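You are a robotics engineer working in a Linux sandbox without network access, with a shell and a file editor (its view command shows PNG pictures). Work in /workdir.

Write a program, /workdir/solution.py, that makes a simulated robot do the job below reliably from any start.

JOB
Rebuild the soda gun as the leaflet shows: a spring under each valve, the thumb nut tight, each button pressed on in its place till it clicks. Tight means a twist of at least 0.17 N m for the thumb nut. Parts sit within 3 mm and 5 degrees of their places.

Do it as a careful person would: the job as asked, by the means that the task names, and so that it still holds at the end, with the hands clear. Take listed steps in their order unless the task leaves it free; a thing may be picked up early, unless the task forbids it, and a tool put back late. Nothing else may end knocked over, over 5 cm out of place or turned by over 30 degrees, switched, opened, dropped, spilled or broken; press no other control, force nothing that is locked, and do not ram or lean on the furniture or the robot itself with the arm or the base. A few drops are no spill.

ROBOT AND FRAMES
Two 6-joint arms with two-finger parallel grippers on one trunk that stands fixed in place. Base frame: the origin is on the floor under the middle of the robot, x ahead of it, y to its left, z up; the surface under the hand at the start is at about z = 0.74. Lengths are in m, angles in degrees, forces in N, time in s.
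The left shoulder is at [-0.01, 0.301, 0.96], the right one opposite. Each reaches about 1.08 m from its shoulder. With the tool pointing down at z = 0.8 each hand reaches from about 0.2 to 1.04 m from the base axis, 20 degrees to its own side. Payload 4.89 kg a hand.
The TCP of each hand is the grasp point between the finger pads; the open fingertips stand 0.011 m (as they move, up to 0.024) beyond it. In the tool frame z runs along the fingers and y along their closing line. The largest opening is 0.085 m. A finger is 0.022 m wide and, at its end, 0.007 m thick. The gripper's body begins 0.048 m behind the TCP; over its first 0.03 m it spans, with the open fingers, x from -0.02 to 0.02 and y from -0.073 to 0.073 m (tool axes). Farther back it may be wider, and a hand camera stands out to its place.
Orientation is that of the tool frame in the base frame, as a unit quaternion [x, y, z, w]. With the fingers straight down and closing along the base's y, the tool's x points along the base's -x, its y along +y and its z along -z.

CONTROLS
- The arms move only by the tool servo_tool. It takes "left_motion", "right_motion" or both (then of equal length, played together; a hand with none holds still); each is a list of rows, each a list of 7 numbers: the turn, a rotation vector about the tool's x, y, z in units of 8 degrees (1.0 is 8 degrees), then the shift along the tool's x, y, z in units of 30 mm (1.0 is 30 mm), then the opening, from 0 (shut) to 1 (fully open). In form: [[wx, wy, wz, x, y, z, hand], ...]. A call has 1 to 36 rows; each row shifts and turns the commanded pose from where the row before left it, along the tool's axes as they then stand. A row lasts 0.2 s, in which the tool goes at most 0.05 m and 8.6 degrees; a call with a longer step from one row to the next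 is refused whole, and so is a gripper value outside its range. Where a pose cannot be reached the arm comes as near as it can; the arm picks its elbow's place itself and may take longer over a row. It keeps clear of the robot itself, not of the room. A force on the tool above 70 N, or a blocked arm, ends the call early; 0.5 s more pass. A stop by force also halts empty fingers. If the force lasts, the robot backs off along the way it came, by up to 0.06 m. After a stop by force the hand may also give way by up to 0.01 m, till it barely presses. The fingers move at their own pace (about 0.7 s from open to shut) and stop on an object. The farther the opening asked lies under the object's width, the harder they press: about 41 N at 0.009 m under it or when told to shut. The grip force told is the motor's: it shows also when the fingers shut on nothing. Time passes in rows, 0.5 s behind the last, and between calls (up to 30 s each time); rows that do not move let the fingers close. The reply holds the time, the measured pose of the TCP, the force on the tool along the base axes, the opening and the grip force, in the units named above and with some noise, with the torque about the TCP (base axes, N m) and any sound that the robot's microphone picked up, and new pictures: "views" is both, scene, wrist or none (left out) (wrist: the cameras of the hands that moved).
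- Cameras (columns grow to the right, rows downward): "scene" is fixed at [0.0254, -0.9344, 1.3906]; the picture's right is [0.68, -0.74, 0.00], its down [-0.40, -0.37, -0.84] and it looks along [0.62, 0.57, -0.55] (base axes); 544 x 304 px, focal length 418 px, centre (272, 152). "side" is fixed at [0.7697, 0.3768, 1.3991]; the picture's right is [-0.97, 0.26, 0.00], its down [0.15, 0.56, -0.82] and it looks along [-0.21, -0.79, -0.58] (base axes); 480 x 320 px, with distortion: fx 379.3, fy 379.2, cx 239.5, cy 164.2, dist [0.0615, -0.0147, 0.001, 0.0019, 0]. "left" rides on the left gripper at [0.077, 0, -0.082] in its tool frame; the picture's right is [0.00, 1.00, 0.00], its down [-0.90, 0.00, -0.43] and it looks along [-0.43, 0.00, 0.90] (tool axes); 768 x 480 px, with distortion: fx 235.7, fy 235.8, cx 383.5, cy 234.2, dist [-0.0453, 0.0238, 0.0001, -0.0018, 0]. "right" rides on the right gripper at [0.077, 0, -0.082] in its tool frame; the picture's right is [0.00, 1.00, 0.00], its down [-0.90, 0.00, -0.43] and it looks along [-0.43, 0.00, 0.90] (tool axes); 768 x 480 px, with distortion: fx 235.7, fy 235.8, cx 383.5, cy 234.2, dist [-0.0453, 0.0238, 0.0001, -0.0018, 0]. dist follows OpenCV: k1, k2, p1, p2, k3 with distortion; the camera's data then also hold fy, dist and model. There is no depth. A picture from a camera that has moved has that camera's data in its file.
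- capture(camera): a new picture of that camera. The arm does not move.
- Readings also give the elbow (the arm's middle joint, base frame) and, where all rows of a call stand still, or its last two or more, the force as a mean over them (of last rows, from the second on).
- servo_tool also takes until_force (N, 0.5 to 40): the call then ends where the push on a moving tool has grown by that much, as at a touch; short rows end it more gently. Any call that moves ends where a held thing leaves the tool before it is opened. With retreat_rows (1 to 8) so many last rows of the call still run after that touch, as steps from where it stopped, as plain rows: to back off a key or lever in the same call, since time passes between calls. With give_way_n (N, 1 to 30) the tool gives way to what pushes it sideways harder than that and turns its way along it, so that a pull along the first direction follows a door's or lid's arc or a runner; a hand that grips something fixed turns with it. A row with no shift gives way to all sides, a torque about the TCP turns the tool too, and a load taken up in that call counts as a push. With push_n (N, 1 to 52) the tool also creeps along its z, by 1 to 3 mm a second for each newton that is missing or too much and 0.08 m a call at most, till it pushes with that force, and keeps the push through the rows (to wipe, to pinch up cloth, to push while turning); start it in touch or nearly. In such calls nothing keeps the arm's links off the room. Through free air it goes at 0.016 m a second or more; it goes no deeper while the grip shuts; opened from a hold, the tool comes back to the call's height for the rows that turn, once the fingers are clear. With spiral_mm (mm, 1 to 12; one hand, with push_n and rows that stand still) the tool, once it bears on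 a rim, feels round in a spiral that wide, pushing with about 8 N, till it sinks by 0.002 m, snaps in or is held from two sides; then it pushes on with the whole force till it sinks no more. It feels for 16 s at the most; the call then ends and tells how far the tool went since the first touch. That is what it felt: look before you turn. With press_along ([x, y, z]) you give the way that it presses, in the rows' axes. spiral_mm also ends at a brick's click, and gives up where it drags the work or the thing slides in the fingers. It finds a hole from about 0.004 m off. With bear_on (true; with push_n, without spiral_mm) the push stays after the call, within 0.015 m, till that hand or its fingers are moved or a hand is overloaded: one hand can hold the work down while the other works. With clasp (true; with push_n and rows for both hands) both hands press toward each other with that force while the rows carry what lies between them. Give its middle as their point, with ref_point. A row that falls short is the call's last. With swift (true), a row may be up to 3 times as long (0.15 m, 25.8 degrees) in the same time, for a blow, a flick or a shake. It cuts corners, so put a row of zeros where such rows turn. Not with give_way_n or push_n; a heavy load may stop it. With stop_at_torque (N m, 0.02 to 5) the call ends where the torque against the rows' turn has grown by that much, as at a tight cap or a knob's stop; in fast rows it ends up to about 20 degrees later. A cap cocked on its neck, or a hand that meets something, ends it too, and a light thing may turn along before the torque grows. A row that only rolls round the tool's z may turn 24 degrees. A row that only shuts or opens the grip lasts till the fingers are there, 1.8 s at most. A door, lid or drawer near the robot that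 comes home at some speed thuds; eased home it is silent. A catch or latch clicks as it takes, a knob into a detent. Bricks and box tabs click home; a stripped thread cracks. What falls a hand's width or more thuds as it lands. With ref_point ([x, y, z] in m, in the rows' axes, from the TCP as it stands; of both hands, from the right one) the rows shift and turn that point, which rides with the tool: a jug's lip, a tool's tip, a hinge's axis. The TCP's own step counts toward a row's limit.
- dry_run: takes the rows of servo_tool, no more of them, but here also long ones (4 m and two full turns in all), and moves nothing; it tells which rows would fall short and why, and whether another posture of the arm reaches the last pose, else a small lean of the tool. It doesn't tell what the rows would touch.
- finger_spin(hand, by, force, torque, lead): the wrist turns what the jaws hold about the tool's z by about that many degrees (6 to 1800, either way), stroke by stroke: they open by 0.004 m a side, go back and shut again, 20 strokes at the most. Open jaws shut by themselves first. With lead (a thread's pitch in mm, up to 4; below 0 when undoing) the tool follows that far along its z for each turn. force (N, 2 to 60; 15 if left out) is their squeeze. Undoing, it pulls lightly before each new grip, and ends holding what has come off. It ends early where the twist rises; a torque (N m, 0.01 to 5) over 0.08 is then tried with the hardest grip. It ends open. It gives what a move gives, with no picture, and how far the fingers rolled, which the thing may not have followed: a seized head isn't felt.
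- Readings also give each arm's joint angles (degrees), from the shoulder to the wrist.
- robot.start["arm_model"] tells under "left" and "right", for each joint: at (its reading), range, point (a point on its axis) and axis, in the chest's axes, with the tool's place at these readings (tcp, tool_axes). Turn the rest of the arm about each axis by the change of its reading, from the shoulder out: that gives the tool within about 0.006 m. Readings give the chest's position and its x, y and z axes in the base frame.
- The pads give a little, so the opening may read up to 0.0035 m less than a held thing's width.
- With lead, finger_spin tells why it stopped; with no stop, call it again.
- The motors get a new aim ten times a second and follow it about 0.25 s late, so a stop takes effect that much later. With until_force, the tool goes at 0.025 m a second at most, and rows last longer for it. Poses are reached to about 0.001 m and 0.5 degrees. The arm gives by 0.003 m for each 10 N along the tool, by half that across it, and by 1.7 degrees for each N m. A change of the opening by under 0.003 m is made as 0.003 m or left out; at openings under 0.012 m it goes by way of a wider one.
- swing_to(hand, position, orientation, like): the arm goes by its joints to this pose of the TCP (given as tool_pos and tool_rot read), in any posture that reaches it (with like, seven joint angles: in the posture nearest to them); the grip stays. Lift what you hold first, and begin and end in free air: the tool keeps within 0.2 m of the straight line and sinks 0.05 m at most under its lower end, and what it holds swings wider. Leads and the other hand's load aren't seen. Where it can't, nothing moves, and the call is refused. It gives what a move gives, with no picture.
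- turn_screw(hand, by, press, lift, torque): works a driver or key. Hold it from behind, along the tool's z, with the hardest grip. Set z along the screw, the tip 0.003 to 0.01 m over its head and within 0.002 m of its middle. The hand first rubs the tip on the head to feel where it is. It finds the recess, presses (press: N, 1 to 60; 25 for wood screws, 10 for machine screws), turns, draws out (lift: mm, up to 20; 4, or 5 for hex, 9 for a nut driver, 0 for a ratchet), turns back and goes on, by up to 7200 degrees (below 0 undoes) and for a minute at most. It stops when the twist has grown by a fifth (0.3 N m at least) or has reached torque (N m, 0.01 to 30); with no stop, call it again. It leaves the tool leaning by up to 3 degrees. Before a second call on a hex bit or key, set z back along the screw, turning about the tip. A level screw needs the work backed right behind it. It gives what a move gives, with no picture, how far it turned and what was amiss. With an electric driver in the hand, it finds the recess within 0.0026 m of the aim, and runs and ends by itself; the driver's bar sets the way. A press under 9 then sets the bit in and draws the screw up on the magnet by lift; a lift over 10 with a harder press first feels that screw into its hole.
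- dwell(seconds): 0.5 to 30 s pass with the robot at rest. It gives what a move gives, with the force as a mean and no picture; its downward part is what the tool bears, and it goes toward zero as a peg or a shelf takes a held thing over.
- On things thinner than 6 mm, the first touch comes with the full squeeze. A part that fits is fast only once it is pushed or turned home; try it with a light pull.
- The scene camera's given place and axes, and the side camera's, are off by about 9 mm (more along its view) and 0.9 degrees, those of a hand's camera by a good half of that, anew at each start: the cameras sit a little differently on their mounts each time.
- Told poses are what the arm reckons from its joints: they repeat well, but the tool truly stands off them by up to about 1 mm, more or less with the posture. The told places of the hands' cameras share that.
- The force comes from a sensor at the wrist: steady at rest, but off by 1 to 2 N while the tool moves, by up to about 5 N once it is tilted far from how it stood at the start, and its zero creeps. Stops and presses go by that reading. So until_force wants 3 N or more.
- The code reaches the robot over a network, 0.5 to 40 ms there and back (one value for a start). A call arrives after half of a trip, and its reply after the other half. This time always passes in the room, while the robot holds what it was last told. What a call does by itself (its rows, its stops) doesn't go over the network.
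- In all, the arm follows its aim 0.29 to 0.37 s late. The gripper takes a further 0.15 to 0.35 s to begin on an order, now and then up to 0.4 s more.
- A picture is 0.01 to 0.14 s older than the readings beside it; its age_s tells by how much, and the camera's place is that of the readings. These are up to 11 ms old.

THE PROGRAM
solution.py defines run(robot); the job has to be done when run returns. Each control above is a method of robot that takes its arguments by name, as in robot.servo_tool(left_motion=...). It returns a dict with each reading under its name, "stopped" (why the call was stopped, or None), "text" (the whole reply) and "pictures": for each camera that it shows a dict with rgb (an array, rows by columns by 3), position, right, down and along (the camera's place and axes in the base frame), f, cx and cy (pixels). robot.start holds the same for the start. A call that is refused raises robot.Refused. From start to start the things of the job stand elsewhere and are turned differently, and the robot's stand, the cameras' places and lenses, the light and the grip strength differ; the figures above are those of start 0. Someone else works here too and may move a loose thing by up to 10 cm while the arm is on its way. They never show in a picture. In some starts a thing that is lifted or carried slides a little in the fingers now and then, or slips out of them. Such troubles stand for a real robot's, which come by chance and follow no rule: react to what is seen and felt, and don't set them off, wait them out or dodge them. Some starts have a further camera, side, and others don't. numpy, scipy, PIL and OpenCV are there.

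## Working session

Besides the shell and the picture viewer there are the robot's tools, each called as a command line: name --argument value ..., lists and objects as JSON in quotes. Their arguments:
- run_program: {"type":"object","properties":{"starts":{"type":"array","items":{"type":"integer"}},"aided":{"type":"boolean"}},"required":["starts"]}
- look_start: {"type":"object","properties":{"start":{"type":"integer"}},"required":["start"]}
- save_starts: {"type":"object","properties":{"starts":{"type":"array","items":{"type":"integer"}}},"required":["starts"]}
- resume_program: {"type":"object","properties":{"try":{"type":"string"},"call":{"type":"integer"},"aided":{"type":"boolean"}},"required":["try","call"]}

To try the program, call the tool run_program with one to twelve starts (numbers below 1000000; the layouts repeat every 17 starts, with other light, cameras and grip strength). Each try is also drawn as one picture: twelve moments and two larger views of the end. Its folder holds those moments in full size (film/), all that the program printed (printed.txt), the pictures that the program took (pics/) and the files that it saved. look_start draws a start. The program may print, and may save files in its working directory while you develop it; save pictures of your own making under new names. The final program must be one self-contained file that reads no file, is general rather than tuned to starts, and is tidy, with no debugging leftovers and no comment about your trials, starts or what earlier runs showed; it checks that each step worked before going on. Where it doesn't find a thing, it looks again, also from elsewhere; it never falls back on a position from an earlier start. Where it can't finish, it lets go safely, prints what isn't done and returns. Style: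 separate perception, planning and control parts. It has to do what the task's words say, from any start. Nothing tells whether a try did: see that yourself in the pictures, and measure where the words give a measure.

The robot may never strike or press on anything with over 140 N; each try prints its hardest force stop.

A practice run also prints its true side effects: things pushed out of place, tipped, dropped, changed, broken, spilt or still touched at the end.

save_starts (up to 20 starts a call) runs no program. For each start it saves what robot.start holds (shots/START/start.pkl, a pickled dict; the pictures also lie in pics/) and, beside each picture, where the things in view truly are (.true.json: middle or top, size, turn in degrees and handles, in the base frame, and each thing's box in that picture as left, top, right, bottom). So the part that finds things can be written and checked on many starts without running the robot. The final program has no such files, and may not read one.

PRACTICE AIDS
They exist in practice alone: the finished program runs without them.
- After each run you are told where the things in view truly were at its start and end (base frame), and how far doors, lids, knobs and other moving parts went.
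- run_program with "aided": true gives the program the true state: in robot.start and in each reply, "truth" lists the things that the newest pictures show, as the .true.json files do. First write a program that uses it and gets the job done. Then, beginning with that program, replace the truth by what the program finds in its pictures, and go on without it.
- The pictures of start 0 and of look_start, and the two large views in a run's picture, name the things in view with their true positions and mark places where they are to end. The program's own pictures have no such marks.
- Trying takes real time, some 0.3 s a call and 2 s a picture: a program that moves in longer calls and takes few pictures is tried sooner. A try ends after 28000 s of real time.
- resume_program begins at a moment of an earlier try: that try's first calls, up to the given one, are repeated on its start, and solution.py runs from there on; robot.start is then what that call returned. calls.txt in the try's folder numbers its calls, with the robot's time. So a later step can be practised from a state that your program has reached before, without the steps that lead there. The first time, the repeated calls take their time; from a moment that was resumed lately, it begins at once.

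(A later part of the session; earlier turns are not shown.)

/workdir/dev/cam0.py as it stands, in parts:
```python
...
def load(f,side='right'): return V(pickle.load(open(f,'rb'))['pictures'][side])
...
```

View /tmp/m1.png

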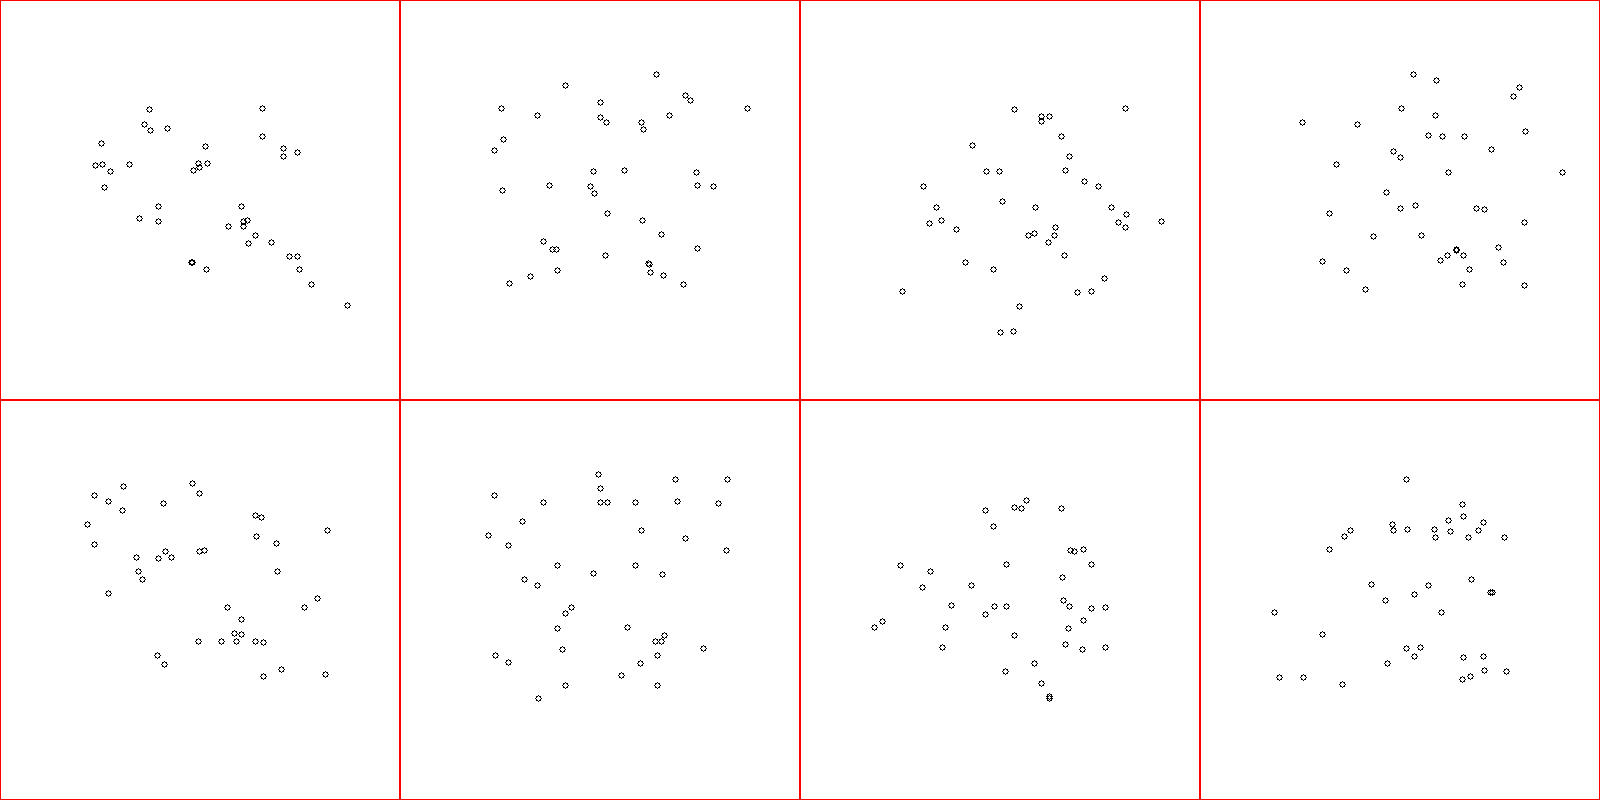

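```bash
mkdir -p /workdir/src; cd /workdir; cat > src/00_head.py <<'E'
"""Rebuild the soda gun with the right arm and its hand camera.

The file has four parts: the dimensions of the things, perception (pictures to
poses), planning (reach, clearance, routes, grasps) and control (the arm and the
steps of the leaflet).  Lengths are in metres, angles in degrees.
"""
from dataclasses import dataclass, field

import cv2
import numpy as np
from scipy import ndimage as ndi
from scipy.optimize import least_squares
from scipy.spatial.transform import Rotation

# ======================================================================
# Dimensions
# ======================================================================
UP = np.array([0.0, 0.0, 1.0])
TABLE_Z = 0.74

# The gun's frame: origin on its top face amid the bores, x toward the handle, z up.
GUN_HEIGHT = 0.085
BORES = np.array([[x, y, 0.0] for y in (0.014, -0.014) for x in (0.026, 0.0, -0.026)])
BORE_RADIUS = 0.0066
STUD = np.array([0.061, 0.0, 0.0])
STUD_HEIGHT = 0.017
GUN_BOXES = [((-0.045, -0.030, -0.085), (0.078, 0.030, 0.0)),        # head and nozzle
             ((0.078, -0.024, -0.085), (0.212, 0.024, 0.0)),         # handle
             ((0.018, -0.038, -0.085), (0.042, 0.038, -0.008)),      # front fork of the stand
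             ((0.150, -0.029, -0.085), (0.178, 0.029, -0.008)),      # rear fork
             ((-0.064, -0.046, -0.085), (0.212, 0.046, -0.080)),     # foot of the stand
             ((0.057, -0.004, 0.0), (0.065, 0.004, STUD_HEIGHT))]    # stud

# The plate's frame is the gun's once the plate is on; its origin is on its top face.
PLATE_HOLES = np.vstack([BORES, STUD])
PLATE_HOLE_RADIUS = 0.0036
PLATE_ENDS = (-0.044, 0.073)
PLATE_WIDTH = 0.058
PLATE_THICKNESS = 0.005
PLATE_REST = 0.014

LEAFLET_WIDTH, LEAFLET_LENGTH, LEAFLET_LEAN = 0.42, 0.30, 56.0

# The hand, in the tool's frame.
CAMERA_PLACE = np.array([0.0768, 0.0, -0.0817])
CAMERA_AXES = np.array([[0.0, -0.9029, -0.4298], [1.0, 0.0, 0.0], [0.0, -0.4298, 0.9029]])
MAX_OPENING = 0.085
PAD_HALF_WIDTH = 0.011


def fingertip(opening):
    """How far the fingertips stand beyond the TCP: the fingers swing on 57.5 mm links."""
    return np.sqrt(0.0575 ** 2 - (opening / 2 - 0.0055) ** 2) - 0.0334


def unit(vector):
    return vector / np.linalg.norm(vector)


def heading(yaw):
    return np.array([np.cos(np.radians(yaw)), np.sin(np.radians(yaw)), 0.0])


def bearing(vector):
    return float(np.degrees(np.arctan2(vector[1], vector[0])))


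def wrap(angle):
    return (angle + 180.0) % 360.0 - 180.0


def turn_about(axis, angle):
    return Rotation.from_rotvec(np.radians(angle) * np.asarray(axis, float)).as_matrix()


class Frame:
    """A rigid frame: axes in the columns of R, origin at p."""

    def __init__(self, R, p):
        self.R, self.p = np.array(R, float), np.array(p, float)

    @classmethod
    def level(cls, p, yaw):
        return cls(turn_about(UP, yaw), p)

    @property
    def yaw(self):
        return bearing(self.R[:, 0])

    def world(self, points):
        return np.asarray(points, float) @ self.R.T + self.p

    def local(self, points):
        return (np.asarray(points, float) - self.p) @ self.R


class Pose(Frame):
    """A pose of the tool with a level closing line.

    At yaw 0 the camera is on the robot's side of the hand; a positive pitch
    leans the hand so that the camera rises.
    """

    def __init__(self, p, spin=0.0, pitch=0.0):
        self.spin, self.pitch = float(spin), float(pitch)
        super().__init__(turn_about(UP, spin) @ turn_about((0, 1, 0), 180.0 + pitch), p)

    def moved(self, shift):
        return Pose(self.p + shift, self.spin, self.pitch)

    def toward(self, other, share):
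        return Pose(self.p + share * (other.p - self.p), self.spin + share * (other.spin - self.spin),
                    self.pitch + share * (other.pitch - self.pitch))


E
cat > src/10_view.py <<'E'
# ======================================================================
# Perception
# ======================================================================
class View:
    """One picture of the hand camera, with the camera's corrected pose."""

    def __init__(self, picture, tool, opening, offset, correction):
        self.rgb = np.asarray(picture["rgb"], np.float32)
        self.gray = self.rgb.mean(axis=2)
        self.tool, self.opening = tool, opening
        self.focal = np.array([picture["f"], picture.get("fy", picture["f"])], float)
        self.centre = np.array([picture["cx"], picture["cy"]], float)
        self.dist = np.array(picture.get("dist", np.zeros(5)), float)
        axes = np.array([picture["right"], picture["down"], picture["along"]], float).T
        self.told = Frame(Rotation.from_matrix(axes).as_matrix(), np.array(picture["position"]) - offset)
        self.correct(correction)

    def correct(self, correction):
        """Apply the mount's error: a rotation vector and a shift, in the camera's axes."""
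        self.camera = Frame(self.told.R @ Rotation.from_rotvec(correction[:3]).as_matrix(),
                            self.told.world(correction[3:]))
        return self

    def project(self, points):
        q = self.camera.local(points)
        depth = np.maximum(q[..., 2], 1e-3)
        x, y = np.clip(q[..., 0] / depth, -3, 3), np.clip(q[..., 1] / depth, -3, 3)
        k1, k2, p1, p2, k3 = self.dist
        r = x * x + y * y
        gain = 1 + r * (k1 + r * (k2 + r * k3))
        bent = np.stack([x * gain + 2 * p1 * x * y + p2 * (r + 2 * x * x),
                         y * gain + p1 * (r + 2 * y * y) + 2 * p2 * x * y], axis=-1)
        return bent * self.focal + self.centre

    def rays(self, pixels):
        matrix = np.array([[self.focal[0], 0, self.centre[0]], [0, self.focal[1], self.centre[1]], [0, 0, 1]])
        flat = cv2.undistortPointsIter(np.asarray(pixels, float).reshape(-1, 1, 2), matrix, self.dist,
                                       None, None, (cv2.TERM_CRITERIA_COUNT, 30, 0)).reshape(-1, 2)
        return np.c_[flat, np.ones(len(flat))] @ self.camera.R.T

    def at_height(self, point, z):
        """Where the line of sight through a point meets the level z."""
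        ray = np.asarray(point) - self.camera.p
        return self.camera.p + ray * ((z - self.camera.p[2]) / ray[..., 2:])

    def sample(self, points, image=None, interpolation=cv2.INTER_CUBIC):
        """The picture's values at a two-dimensional array of points in space."""
        pixels = self.project(points).astype(np.float32)
        return cv2.remap(self.gray if image is None else image, pixels[..., 0], pixels[..., 1], interpolation)

    def outline(self, corners):
        """The convex hull of some points, as a polygon in the picture."""
        return cv2.convexHull(np.round(self.project(corners)).astype(np.int32))

    def open_area(self):
        """Mask of the pixels that the hand itself does not cover."""
        mask = np.ones(self.gray.shape, np.uint8)
        for points in hand_silhouette(self.opening):
            cv2.fillConvexPoly(mask, self.outline(self.tool.world(points)), 0)
        mask[[0, -1], :] = mask[:, [0, -1]] = 0
        return cv2.erode(mask, np.ones((5, 5), np.uint8))


def box_corners(low, high):
    return np.array([[x, y, z] for x in (low[0], high[0]) for y in (low[1], high[1]) for z in (low[2], high[2])])


def hand_silhouette(opening):
    """Convex pieces of the gripper that the hand camera sees, in the tool's frame."""
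    inner, tip = opening / 2, fingertip(opening)
    pieces = [box_corners((-0.02, -0.045, -0.075), (0.022, 0.045, -0.046))]
    for side in (1, -1):
        pad = box_corners((-0.011, inner, tip - 0.040), (0.011, inner + 0.014, tip))
        link = np.vstack([box_corners((-0.015, inner - 0.002, tip - 0.052), (0.015, inner + 0.034, tip - 0.038)),
                          box_corners((-0.019, 0.006, -0.072), (0.020, 0.078, -0.066))])
        pieces += [pad * [1, side, 1], link * [1, side, 1]]
    return pieces


def level_grid(centre, half, step):
    """A level square grid of points about a centre."""
    ticks = np.arange(-round(half / step), round(half / step) + 1) * step
    return np.stack(np.meshgrid(ticks, ticks, [0.0], indexing="ij"), axis=-1)[:, :, 0] + centre


def fit_hole(view, centre, radius, search, normal=UP):
    """Middle and contrast of a dark round hole near `centre`, in the plane through it."""
    across = unit(np.cross(normal, [0.6, 0.8, 0.1]))
    angles = np.linspace(0, 2 * np.pi, 40, endpoint=False)
    spokes = np.outer(np.cos(angles), across) + np.outer(np.sin(angles), np.cross(normal, across))
    centre = np.array(centre, float)
    for reach in (search, 0.001, 0.0008):
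        radii = radius + np.arange(-reach, reach, 1e-4)
        profile = view.sample(centre + radii[None, :, None] * spokes[:, None, :])
        profile = ndi.uniform_filter1d(profile, 3, axis=0, mode="wrap")
        slope = ndi.gaussian_filter1d(profile, 3, axis=1, order=1, mode="nearest")
        edge = radii[slope.argmax(axis=1)]
        design = np.c_[np.cos(angles), np.sin(angles), np.ones(len(angles))]
        fit = least_squares(lambda q: design @ q - edge, [0, 0, radius], loss="soft_l1", f_scale=1e-4)
        centre += fit.x[0] * across + fit.x[1] * np.cross(normal, across)
    return centre, float(np.median(np.abs(fit.fun)))


def fit_level_frame(model, seen):
    """The level frame that best carries model points onto seen ones."""
    a, b = model - model.mean(axis=0), seen - seen.mean(axis=0)
    yaw = np.degrees(np.arctan2(np.sum(a[:, 0] * b[:, 1] - a[:, 1] * b[:, 0]), np.sum(a[:, :2] * b[:, :2])))
    frame = Frame.level(np.zeros(3), yaw)
    return Frame(frame.R, seen.mean(axis=0) - frame.world(model.mean(axis=0)))


def match_holes(view, centre, half, holes, radius, step):
    """Search a level patch for a pattern of dark holes; returns (score, frame)."""
    grid = level_grid(centre, half, step)
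    picture = np.log(ndi.gaussian_filter(view.sample(grid), 0.0007 / step).clip(0) + 6)
    span = int(np.ceil((radius + 0.004) / step))
    x, y = np.mgrid[-span:span + 1, -span:span + 1] * step
    distance = np.hypot(x, y)
    inside = (distance < 0.8 * radius).astype(np.float32)
    ring = (distance > radius + 0.0007) & (distance < radius + 0.0037)
    sectors = [(ring & (x * a > 0) & (y * b > 0)).astype(np.float32) for a in (1, -1) for b in (1, -1)]
    darkness = (np.min([cv2.filter2D(picture, -1, k / k.sum()) for k in sectors], axis=0)
                - cv2.filter2D(picture, -1, inside / inside.sum()))
    darkness *= view.sample(grid, view.open_area(), cv2.INTER_NEAREST)
    darkness = np.sqrt(darkness.clip(0, 1.0)).astype(np.float32)
    best = (0.0, None)
    for yaw in np.arange(0, 360, 3.0):
        shifts = Frame.level(np.zeros(3), yaw).world(holes)[:, :2] / step
        layers = [cv2.warpAffine(darkness, np.float32([[1, 0, -j], [0, 1, -i]]), darkness.shape[::-1])
                  for i, j in shifts]
        score = 0.5 * (np.mean(layers, axis=0) + np.min(layers, axis=0))
        peak = np.unravel_index(score.argmax(), score.shape)
        if score[peak] > best[0]:
            best = (float(score[peak]), Frame.level(grid[peak], yaw))
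    return best


def find_gun(view, near, half):
    """The gun's frame from its six empty bores, or None."""
    score, gun = match_holes(view, [near[0], near[1], TABLE_Z + GUN_HEIGHT], half, BORES, BORE_RADIUS, 0.0015)
    if score < 0.5:
        return None
    lane = np.array([[[x, y, 0.0] for x in np.linspace(0.09, 0.17, 9)] for y in (-0.008, 0.0, 0.008)])
    ahead, behind = (np.median(view.sample(gun.world(lane * [sign, 1, 1]))) for sign in (1, -1))
    if ahead > behind:
        gun = Frame.level(gun.p, gun.yaw + 180)
    return fit_level_frame(BORES, np.array([fit_hole(view, b, BORE_RADIUS, 0.003)[0] for b in gun.world(BORES)]))


def bore_pixels(view, gun):
    """Where the middles of the six bores lie in a picture, or None if they are not all clear."""
    grid = level_grid(np.zeros(3), 0.012, 0.001).reshape(-1, 1, 3)
    angles = np.arange(0, 360, 30)
    rim = np.array([heading(a) for a in angles])[None] * BORE_RADIUS
    inner, outer = (np.log(view.sample(gun.world((BORES[:, None] + k * rim).reshape(1, -1, 3) + grid)).clip(0) + 6)
                    for k in (0.75, 1.25))
    shift = grid[np.argmax((outer - inner).mean(axis=1)), 0]
    fits = [fit_hole(view, b, BORE_RADIUS, 0.0016) for b in gun.world(BORES + shift)]
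    if max(scatter for _, scatter in fits) > 0.0005:
        return None
    return view.project(np.array([centre for centre, _ in fits]))


def calibrate(views, gun):
    """The camera mount's error and the gun's frame from pictures of the bores at several turns.

    The height of the gun's top face is taken as known.  Returns the correction,
    the frame and the residual in pixels.
    """
    seen = [(view, bore_pixels(view, gun)) for view in views]
    seen = [(view, pixels) for view, pixels in seen if pixels is not None]
    if len(seen) < 4:
        return np.zeros(6), gun, np.inf

    def frame(q):
        return Frame.level(gun.p + [q[6], q[7], 0.0], gun.yaw + np.degrees(q[8]))

    def residual(q):
        bores = frame(q).world(BORES)
        return np.concatenate([(view.correct(q[:6]).project(bores) - pixels).ravel() for view, pixels in seen])

    fit = least_squares(residual, np.zeros(9), x_scale=1e-3, loss="soft_l1", f_scale=0.3)
    for view in views:
        view.correct(fit.x[:6])
    return fit.x[:6], frame(fit.x), float(np.sqrt(np.mean(fit.fun ** 2)))


E
cat > dev/lib.py <<'E'
import glob,os,sys,pickle,json
exec(''.join(open(f).read() for f in sorted(glob.glob('/workdir/src/[0-9]*.py'))))
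np.set_printoptions(precision=4,suppress=True,linewidth=200)
def startview(s,side='right'):
    d=pickle.load(open(f'/workdir/shots/{s}/start.pkl','rb'))
    return View(d['pictures'][side],Frame(Rotation.from_quat(d[side+'_tool_rot']).as_matrix(),d[side+'_tool_pos']),0.085,np.zeros(3),np.zeros(6))
def truth(s):
    th={}
    for f in glob.glob(f'/workdir/shots/{s%17}/pics/*.true.json'):
        for t in json.load(open(f))['things']: th[(t['name'],tuple(t['centre']))]=t
    return [th[k] for k in sorted(th)]
def disp(im,g=0.7): return (255*(np.clip(im,0,255)/255.)**g).astype(np.uint8)[...,::-1].copy()
def tile(ims,cols,f):
    h=max(i.shape[0] for i in ims); w=max(i.shape[1] for i in ims)
    ims=[cv2.copyMakeBorder(i if i.ndim==3 else cv2.cvtColor(i,cv2.COLOR_GRAY2BGR),0,h-i.shape[0]+2,0,w-i.shape[1]+2,0) for i in ims]
    while len(ims)%cols: ims.append(ims[0]*0)
    cv2.imwrite(f,np.vstack([np.hstack(ims[i:i+cols]) for i in range(0,len(ims),cols)]))
E
cat > /tmp/t.py <<'E'
exec(open('/workdir/dev/lib.py').read())
import time
for s in range(17):
    for side in('right','left'):
        v=startview(s,side); t=time.time()
        sc,_=match_holes(v,[0.76,-0.25,0.825],0.25,BORES,BORE_RADIUS,0.0015)
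        g=find_gun(v,(0.76,-0.25),0.25)
        print(s,side,round(sc,2),g and (g.p,round(g.yaw,1)),round(time.time()-t,1))
        if g and sc>0.6:
            P=g.local([t['centre'] for t in truth(s)]); print('    ',P.min(0)[:2],P.max(0)[:2])
ims=[]
for s in (1,7,8,9):
    v=startview(s); im=disp(v.rgb); im[v.open_area()==0,2]=160; ims.append(im)
tile(ims,2,'/tmp/m1.png')
E
python3 /tmp/t.py
```

```text
0 right 0.2 None 1.1
0 left 0.99 (array([ 0.6906, -0.275 ,  0.825 ]), -90.0) 1.1
     [-0.191  -0.2917] [0.382  0.0743]
1 right 1.0 (array([ 0.6874, -0.2288,  0.825 ]), -89.8) 1.0
     [-0.2292 -0.3456] [0.2603 0.0149]
1 left 0.24 None 1.0
2 right 1.0 (array([ 0.7375, -0.1657,  0.825 ]), -90.0) 1.0
     [-0.1657 -0.3356] [0.4493 0.1944]
2 left 0.2 None 1.0
3 right 0.16 None 0.8
3 left 0.78 (array([ 0.7   , -0.2908,  0.825 ]), -89.8) 0.8
     [-0.2413 -0.3039] [0.2522 0.0878]
4 right 0.22 None 0.8
4 left 0.14 None 0.9
5 right 1.0 (array([ 0.7845, -0.2158,  0.825 ]), -90.4) 1.0
     [-0.1789 -0.2898] [0.3098 0.0978]
5 left 0.24 None 0.8
6 right 0.33 None 0.9
6 left 0.18 None 1.0
7 right 0.93 (array([ 0.8279, -0.2293,  0.825 ]), 89.8) 1.0
     [-0.4258 -0.1013] [0.2169 0.2474]
7 left 0.16 None 1.0
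8 right 0.25 None 1.1
8 left 0.14 None 1.1
9 right 0.13 None 1.0
9 left 0.13 None 1.1
10 right 0.14 None 1.1
10 left 0.14 None 1.1
11 right 0.99 (array([ 0.7429, -0.1806,  0.825 ]), -90.5) 0.9
     [-0.2185 -0.3132] [0.3303 0.0908]
11 left 0.96 (array([ 0.7367, -0.1693,  0.825 ]), -90.2) 1.0
     [-0.2079 -0.3074] [0.341  0.0966]
12 right 0.19 None 1.2
12 left 0.16 None 1.0
13 right 0.45 None 0.9
13 left 0.17 None 0.9
14 right 0.19 None 1.0
14 left 0.18 None 1.0
15 right 0.18 None 1.0
15 left 0.41 None 1.0
16 right 0.14 None 1.1
16 left 0.12 None 1.1
```

View /tmp/m1.png

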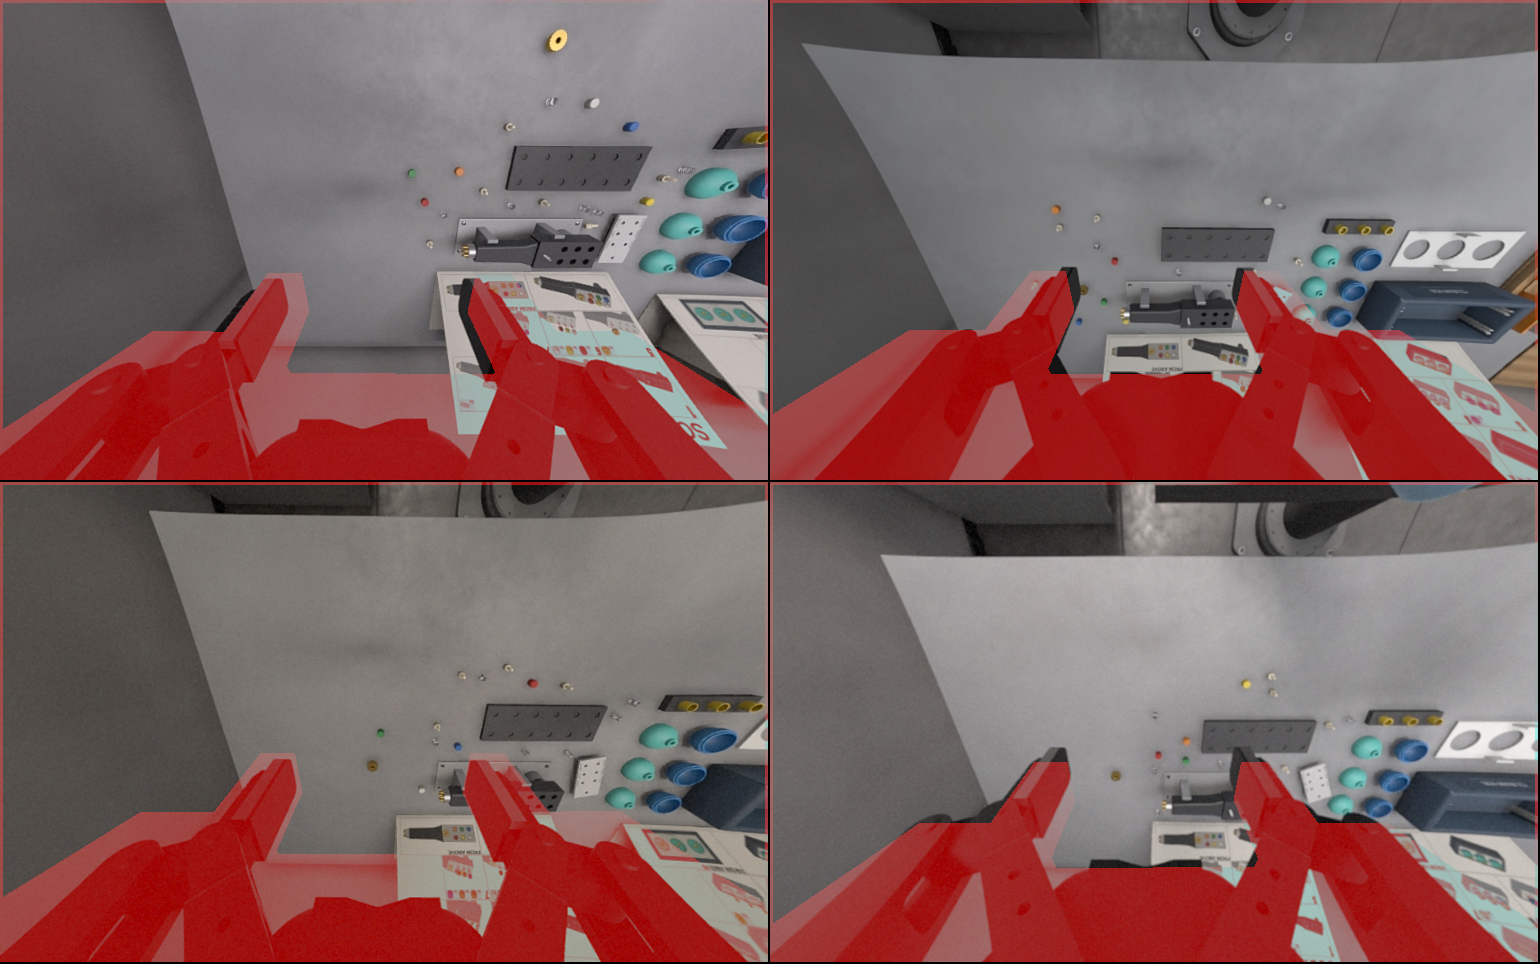

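```bash
cd /workdir; ls; ls dev src runs; cat src/00_head.py; cat src/10_view.py; cat dev/lib.py; cat dev/base.py
```

```text
dev
pics
runs
shots
solution.py
src
start0
dev:
base.py
cam0.py
e1.py
e2.py
e3.py
e4.py
lib.py
mont.py

runs:
002_start0
003_start0
005_start0
006_start0
006_start4

src:
00_head.py
10_view.py
"""Rebuild the soda gun with the right arm and its hand camera.

The file has four parts: the dimensions of the things, perception (pictures to
poses), planning (reach, clearance, routes, grasps) and control (the arm and the
steps of the leaflet).  Lengths are in metres, angles in degrees.
"""
from dataclasses import dataclass, field

import cv2
import numpy as np
from scipy import ndimage as ndi
from scipy.optimize import least_squares
from scipy.spatial.transform import Rotation

# ======================================================================
# Dimensions
# ======================================================================
UP = np.array([0.0, 0.0, 1.0])
TABLE_Z = 0.74

# The gun's frame: origin on its top face amid the bores, x toward the handle, z up.
GUN_HEIGHT = 0.085
BORES = np.array([[x, y, 0.0] for y in (0.014, -0.014) for x in (0.026, 0.0, -0.026)])
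BORE_RADIUS = 0.0066
STUD = np.array([0.061, 0.0, 0.0])
STUD_HEIGHT = 0.017
GUN_BOXES = [((-0.045, -0.030, -0.085), (0.078, 0.030, 0.0)),        # head and nozzle
             ((0.078, -0.024, -0.085), (0.212, 0.024, 0.0)),         # handle
             ((0.018, -0.038, -0.085), (0.042, 0.038, -0.008)),      # front fork of the stand
             ((0.150, -0.029, -0.085), (0.178, 0.029, -0.008)),      # rear fork
             ((-0.064, -0.046, -0.085), (0.212, 0.046, -0.080)),     # foot of the stand
             ((0.057, -0.004, 0.0), (0.065, 0.004, STUD_HEIGHT))]    # stud

# The plate's frame is the gun's once the plate is on; its origin is on its top face.
PLATE_HOLES = np.vstack([BORES, STUD])
PLATE_HOLE_RADIUS = 0.0036
PLATE_ENDS = (-0.044, 0.073)
PLATE_WIDTH = 0.058
PLATE_THICKNESS = 0.005
PLATE_REST = 0.014

LEAFLET_WIDTH, LEAFLET_LENGTH, LEAFLET_LEAN = 0.42, 0.30, 56.0

# The hand, in the tool's frame.
CAMERA_PLACE = np.array([0.0768, 0.0, -0.0817])
CAMERA_AXES = np.array([[0.0, -0.9029, -0.4298], [1.0, 0.0, 0.0], [0.0, -0.4298, 0.9029]])
MAX_OPENING = 0.085
PAD_HALF_WIDTH = 0.011


def fingertip(opening):
    """How far the fingertips stand beyond the TCP: the fingers swing on 57.5 mm links."""
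    return np.sqrt(0.0575 ** 2 - (opening / 2 - 0.0055) ** 2) - 0.0334


def unit(vector):
    return vector / np.linalg.norm(vector)


def heading(yaw):
    return np.array([np.cos(np.radians(yaw)), np.sin(np.radians(yaw)), 0.0])


def bearing(vector):
    return float(np.degrees(np.arctan2(vector[1], vector[0])))


def wrap(angle):
    return (angle + 180.0) % 360.0 - 180.0


def turn_about(axis, angle):
    return Rotation.from_rotvec(np.radians(angle) * np.asarray(axis, float)).as_matrix()


class Frame:
    """A rigid frame: axes in the columns of R, origin at p."""

    def __init__(self, R, p):
        self.R, self.p = np.array(R, float), np.array(p, float)

    @classmethod
    def level(cls, p, yaw):
        return cls(turn_about(UP, yaw), p)

    @property
    def yaw(self):
        return bearing(self.R[:, 0])

    def world(self, points):
        return np.asarray(points, float) @ self.R.T + self.p

    def local(self, points):
        return (np.asarray(points, float) - self.p) @ self.R


class Pose(Frame):
    """A pose of the tool with a level closing line.

    At yaw 0 the camera is on the robot's side of the hand; a positive pitch
    leans the hand so that the camera rises.
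    """

    def __init__(self, p, spin=0.0, pitch=0.0):
        self.spin, self.pitch = float(spin), float(pitch)
        super().__init__(turn_about(UP, spin) @ turn_about((0, 1, 0), 180.0 + pitch), p)

    def moved(self, shift):
        return Pose(self.p + shift, self.spin, self.pitch)

    def toward(self, other, share):
        return Pose(self.p + share * (other.p - self.p), self.spin + share * (other.spin - self.spin),
                    self.pitch + share * (other.pitch - self.pitch))


# ======================================================================
# Perception
# ======================================================================
class View:
    """One picture of the hand camera, with the camera's corrected pose."""

    def __init__(self, picture, tool, opening, offset, correction):
        self.rgb = np.asarray(picture["rgb"], np.float32)
        self.gray = self.rgb.mean(axis=2)
        self.tool, self.opening = tool, opening
        self.focal = np.array([picture["f"], picture.get("fy", picture["f"])], float)
        self.centre = np.array([picture["cx"], picture["cy"]], float)
        self.dist = np.array(picture.get("dist", np.zeros(5)), float)
        axes = np.array([picture["right"], picture["down"], picture["along"]], float).T
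        self.told = Frame(Rotation.from_matrix(axes).as_matrix(), np.array(picture["position"]) - offset)
        self.correct(correction)

    def correct(self, correction):
        """Apply the mount's error: a rotation vector and a shift, in the camera's axes."""
        self.camera = Frame(self.told.R @ Rotation.from_rotvec(correction[:3]).as_matrix(),
                            self.told.world(correction[3:]))
        return self

    def project(self, points):
        q = self.camera.local(points)
        depth = np.maximum(q[..., 2], 1e-3)
        x, y = np.clip(q[..., 0] / depth, -3, 3), np.clip(q[..., 1] / depth, -3, 3)
        k1, k2, p1, p2, k3 = self.dist
        r = x * x + y * y
        gain = 1 + r * (k1 + r * (k2 + r * k3))
        bent = np.stack([x * gain + 2 * p1 * x * y + p2 * (r + 2 * x * x),
                         y * gain + p1 * (r + 2 * y * y) + 2 * p2 * x * y], axis=-1)
        return bent * self.focal + self.centre

    def rays(self, pixels):
        matrix = np.array([[self.focal[0], 0, self.centre[0]], [0, self.focal[1], self.centre[1]], [0, 0, 1]])
        flat = cv2.undistortPointsIter(np.asarray(pixels, float).reshape(-1, 1, 2), matrix, self.dist,
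                                       None, None, (cv2.TERM_CRITERIA_COUNT, 30, 0)).reshape(-1, 2)
        return np.c_[flat, np.ones(len(flat))] @ self.camera.R.T

    def at_height(self, point, z):
        """Where the line of sight through a point meets the level z."""
        ray = np.asarray(point) - self.camera.p
        return self.camera.p + ray * ((z - self.camera.p[2]) / ray[..., 2:])

    def sample(self, points, image=None, interpolation=cv2.INTER_CUBIC):
        """The picture's values at a two-dimensional array of points in space."""
        pixels = self.project(points).astype(np.float32)
        return cv2.remap(self.gray if image is None else image, pixels[..., 0], pixels[..., 1], interpolation)

    def outline(self, corners):
        """The convex hull of some points, as a polygon in the picture."""
        return cv2.convexHull(np.round(self.project(corners)).astype(np.int32))

    def open_area(self):
        """Mask of the pixels that the hand itself does not cover."""
        mask = np.ones(self.gray.shape, np.uint8)
        for points in hand_silhouette(self.opening):
            cv2.fillConvexPoly(mask, self.outline(self.tool.world(points)), 0)
        mask[[0, -1], :] = mask[:, [0, -1]] = 0
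        return cv2.erode(mask, np.ones((5, 5), np.uint8))


def box_corners(low, high):
    return np.array([[x, y, z] for x in (low[0], high[0]) for y in (low[1], high[1]) for z in (low[2], high[2])])


def hand_silhouette(opening):
    """Convex pieces of the gripper that the hand camera sees, in the tool's frame."""
    inner, tip = opening / 2, fingertip(opening)
    pieces = [box_corners((-0.02, -0.045, -0.075), (0.022, 0.045, -0.046))]
    for side in (1, -1):
        pad = box_corners((-0.011, inner, tip - 0.040), (0.011, inner + 0.014, tip))
        link = np.vstack([box_corners((-0.015, inner - 0.002, tip - 0.052), (0.015, inner + 0.034, tip - 0.038)),
                          box_corners((-0.019, 0.006, -0.072), (0.020, 0.078, -0.066))])
        pieces += [pad * [1, side, 1], link * [1, side, 1]]
    return pieces


def level_grid(centre, half, step):
    """A level square grid of points about a centre."""
    ticks = np.arange(-round(half / step), round(half / step) + 1) * step
    return np.stack(np.meshgrid(ticks, ticks, [0.0], indexing="ij"), axis=-1)[:, :, 0] + centre


def fit_hole(view, centre, radius, search, normal=UP):
    """Middle and contrast of a dark round hole near `centre`, in the plane through it."""
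    across = unit(np.cross(normal, [0.6, 0.8, 0.1]))
    angles = np.linspace(0, 2 * np.pi, 40, endpoint=False)
    spokes = np.outer(np.cos(angles), across) + np.outer(np.sin(angles), np.cross(normal, across))
    centre = np.array(centre, float)
    for reach in (search, 0.001, 0.0008):
        radii = radius + np.arange(-reach, reach, 1e-4)
        profile = view.sample(centre + radii[None, :, None] * spokes[:, None, :])
        profile = ndi.uniform_filter1d(profile, 3, axis=0, mode="wrap")
        slope = ndi.gaussian_filter1d(profile, 3, axis=1, order=1, mode="nearest")
        edge = radii[slope.argmax(axis=1)]
        design = np.c_[np.cos(angles), np.sin(angles), np.ones(len(angles))]
        fit = least_squares(lambda q: design @ q - edge, [0, 0, radius], loss="soft_l1", f_scale=1e-4)
        centre += fit.x[0] * across + fit.x[1] * np.cross(normal, across)
    return centre, float(np.median(np.abs(fit.fun)))


def fit_level_frame(model, seen):
    """The level frame that best carries model points onto seen ones."""
    a, b = model - model.mean(axis=0), seen - seen.mean(axis=0)
    yaw = np.degrees(np.arctan2(np.sum(a[:, 0] * b[:, 1] - a[:, 1] * b[:, 0]), np.sum(a[:, :2] * b[:, :2])))
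    frame = Frame.level(np.zeros(3), yaw)
    return Frame(frame.R, seen.mean(axis=0) - frame.world(model.mean(axis=0)))


def match_holes(view, centre, half, holes, radius, step):
    """Search a level patch for a pattern of dark holes; returns (score, frame)."""
    grid = level_grid(centre, half, step)
    picture = np.log(ndi.gaussian_filter(view.sample(grid), 0.0007 / step).clip(0) + 6)
    span = int(np.ceil((radius + 0.004) / step))
    x, y = np.mgrid[-span:span + 1, -span:span + 1] * step
    distance = np.hypot(x, y)
    inside = (distance < 0.8 * radius).astype(np.float32)
    ring = (distance > radius + 0.0007) & (distance < radius + 0.0037)
    sectors = [(ring & (x * a > 0) & (y * b > 0)).astype(np.float32) for a in (1, -1) for b in (1, -1)]
    darkness = (np.min([cv2.filter2D(picture, -1, k / k.sum()) for k in sectors], axis=0)
                - cv2.filter2D(picture, -1, inside / inside.sum()))
    darkness *= view.sample(grid, view.open_area(), cv2.INTER_NEAREST)
    darkness = np.sqrt(darkness.clip(0, 1.0)).astype(np.float32)
    best = (0.0, None)
    for yaw in np.arange(0, 360, 3.0):
        shifts = Frame.level(np.zeros(3), yaw).world(holes)[:, :2] / step
        layers = [cv2.warpAffine(darkness, np.float32([[1, 0, -j], [0, 1, -i]]), darkness.shape[::-1])
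                  for i, j in shifts]
        score = 0.5 * (np.mean(layers, axis=0) + np.min(layers, axis=0))
        peak = np.unravel_index(score.argmax(), score.shape)
        if score[peak] > best[0]:
            best = (float(score[peak]), Frame.level(grid[peak], yaw))
    return best


def find_gun(view, near, half):
    """The gun's frame from its six empty bores, or None."""
    score, gun = match_holes(view, [near[0], near[1], TABLE_Z + GUN_HEIGHT], half, BORES, BORE_RADIUS, 0.0015)
    if score < 0.5:
        return None
    lane = np.array([[[x, y, 0.0] for x in np.linspace(0.09, 0.17, 9)] for y in (-0.008, 0.0, 0.008)])
    ahead, behind = (np.median(view.sample(gun.world(lane * [sign, 1, 1]))) for sign in (1, -1))
    if ahead > behind:
        gun = Frame.level(gun.p, gun.yaw + 180)
    return fit_level_frame(BORES, np.array([fit_hole(view, b, BORE_RADIUS, 0.003)[0] for b in gun.world(BORES)]))


def bore_pixels(view, gun):
    """Where the middles of the six bores lie in a picture, or None if they are not all clear."""
    grid = level_grid(np.zeros(3), 0.012, 0.001).reshape(-1, 1, 3)
    angles = np.arange(0, 360, 30)
    rim = np.array([heading(a) for a in angles])[None] * BORE_RADIUS
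    inner, outer = (np.log(view.sample(gun.world((BORES[:, None] + k * rim).reshape(1, -1, 3) + grid)).clip(0) + 6)
                    for k in (0.75, 1.25))
    shift = grid[np.argmax((outer - inner).mean(axis=1)), 0]
    fits = [fit_hole(view, b, BORE_RADIUS, 0.0016) for b in gun.world(BORES + shift)]
    if max(scatter for _, scatter in fits) > 0.0005:
        return None
    return view.project(np.array([centre for centre, _ in fits]))


def calibrate(views, gun):
    """The camera mount's error and the gun's frame from pictures of the bores at several turns.

    The height of the gun's top face is taken as known.  Returns the correction,
    the frame and the residual in pixels.
    """
    seen = [(view, bore_pixels(view, gun)) for view in views]
    seen = [(view, pixels) for view, pixels in seen if pixels is not None]
    if len(seen) < 4:
        return np.zeros(6), gun, np.inf

    def frame(q):
        return Frame.level(gun.p + [q[6], q[7], 0.0], gun.yaw + np.degrees(q[8]))

    def residual(q):
        bores = frame(q).world(BORES)
        return np.concatenate([(view.correct(q[:6]).project(bores) - pixels).ravel() for view, pixels in seen])

    fit = least_squares(residual, np.zeros(9), x_scale=1e-3, loss="soft_l1", f_scale=0.3)
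    for view in views:
        view.correct(fit.x[:6])
    return fit.x[:6], frame(fit.x), float(np.sqrt(np.mean(fit.fun ** 2)))


import glob,os,sys,pickle,json
exec(''.join(open(f).read() for f in sorted(glob.glob('/workdir/src/[0-9]*.py'))))
np.set_printoptions(precision=4,suppress=True,linewidth=200)
def startview(s,side='right'):
    d=pickle.load(open(f'/workdir/shots/{s}/start.pkl','rb'))
    return View(d['pictures'][side],Frame(Rotation.from_quat(d[side+'_tool_rot']).as_matrix(),d[side+'_tool_pos']),0.085,np.zeros(3),np.zeros(6))
def truth(s):
    th={}
    for f in glob.glob(f'/workdir/shots/{s%17}/pics/*.true.json'):
        for t in json.load(open(f))['things']: th[(t['name'],tuple(t['centre']))]=t
    return [th[k] for k in sorted(th)]
def disp(im,g=0.7): return (255*(np.clip(im,0,255)/255.)**g).astype(np.uint8)[...,::-1].copy()
def tile(ims,cols,f):
    h=max(i.shape[0] for i in ims); w=max(i.shape[1] for i in ims)
    ims=[cv2.copyMakeBorder(i if i.ndim==3 else cv2.cvtColor(i,cv2.COLOR_GRAY2BGR),0,h-i.shape[0]+2,0,w-i.shape[1]+2,0) for i in ims]
    while len(ims)%cols: ims.append(ims[0]*0)
    cv2.imwrite(f,np.vstack([np.hstack(ims[i:i+cols]) for i in range(0,len(ims),cols)]))
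import numpy as np, cv2, pickle, os, sys
from scipy.spatial.transform import Rotation as Rot
def down(yaw=0, pitch=0, roll=0):
    return (Rot.from_euler('z',yaw,degrees=True)*Rot.from_quat([0,1,0,0])*Rot.from_euler('y',pitch,degrees=True)*Rot.from_euler('x',roll,degrees=True))
class Arm:
    def __init__(s,robot,side):
        s.r=robot; s.side=side; s.last=robot.start
        s.p=np.array(robot.start[side+'_tool_pos'],float); s.R=Rot.from_quat(robot.start[side+'_tool_rot']); s.g=min(1,robot.start[side+'_width']/0.085)
        s.n=0
    def meas(s): return np.array(s.last[s.side+'_tool_pos']),Rot.from_quat(s.last[s.side+'_tool_rot'])
    def go(s,p=None,R=None,g=None,step=0.04,astep=7,hold=0,**kw):
        p=s.p if p is None else np.array(p,float); R=s.R if R is None else R
        if g is not None: s.g=g
        rv=(s.R.inv()*R).as_rotvec()
        n=max(1,int(np.ceil(max(np.linalg.norm(p-s.p)/step,np.degrees(np.linalg.norm(rv))/astep))))
        rows=[];Rc=s.R
        for i in range(n):
            d=Rc.inv().apply((p-s.p)/n)
            rows.append(list(np.degrees(rv/n)/8)+list(d/0.03)+[s.g]); Rc=Rc*Rot.from_rotvec(rv/n)
        rows+=[[0]*6+[s.g]]*hold
        for i in range(0,len(rows),36):
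            s.last=s.r.servo_tool(**{s.side+'_motion':[[float(x) for x in r] for r in rows[i:i+36]]},**kw)
            if s.last['stopped']: break
        s.p,s.R=p,R
        mp,mR=s.meas()
        print(s.side,'go',np.round(p,4),'err',np.round((mp-p)*1000,1),np.round(np.degrees((R.inv()*mR).as_rotvec()),2),'F',s.last[s.side+'_wrist_force'],'w',s.last[s.side+'_width'],s.last[s.side+'_finger_force'],s.last['stopped'],'t',s.last['clock'])
        if s.last['stopped']: print(s.last['text']); s.p,s.R=mp,mR
        return s.last
    def shot(s,name,cam=None):
        r=s.r.capture(camera=cam or s.side)
        pickle.dump(r,open(f'{name}.pkl','wb'))
        return r
```

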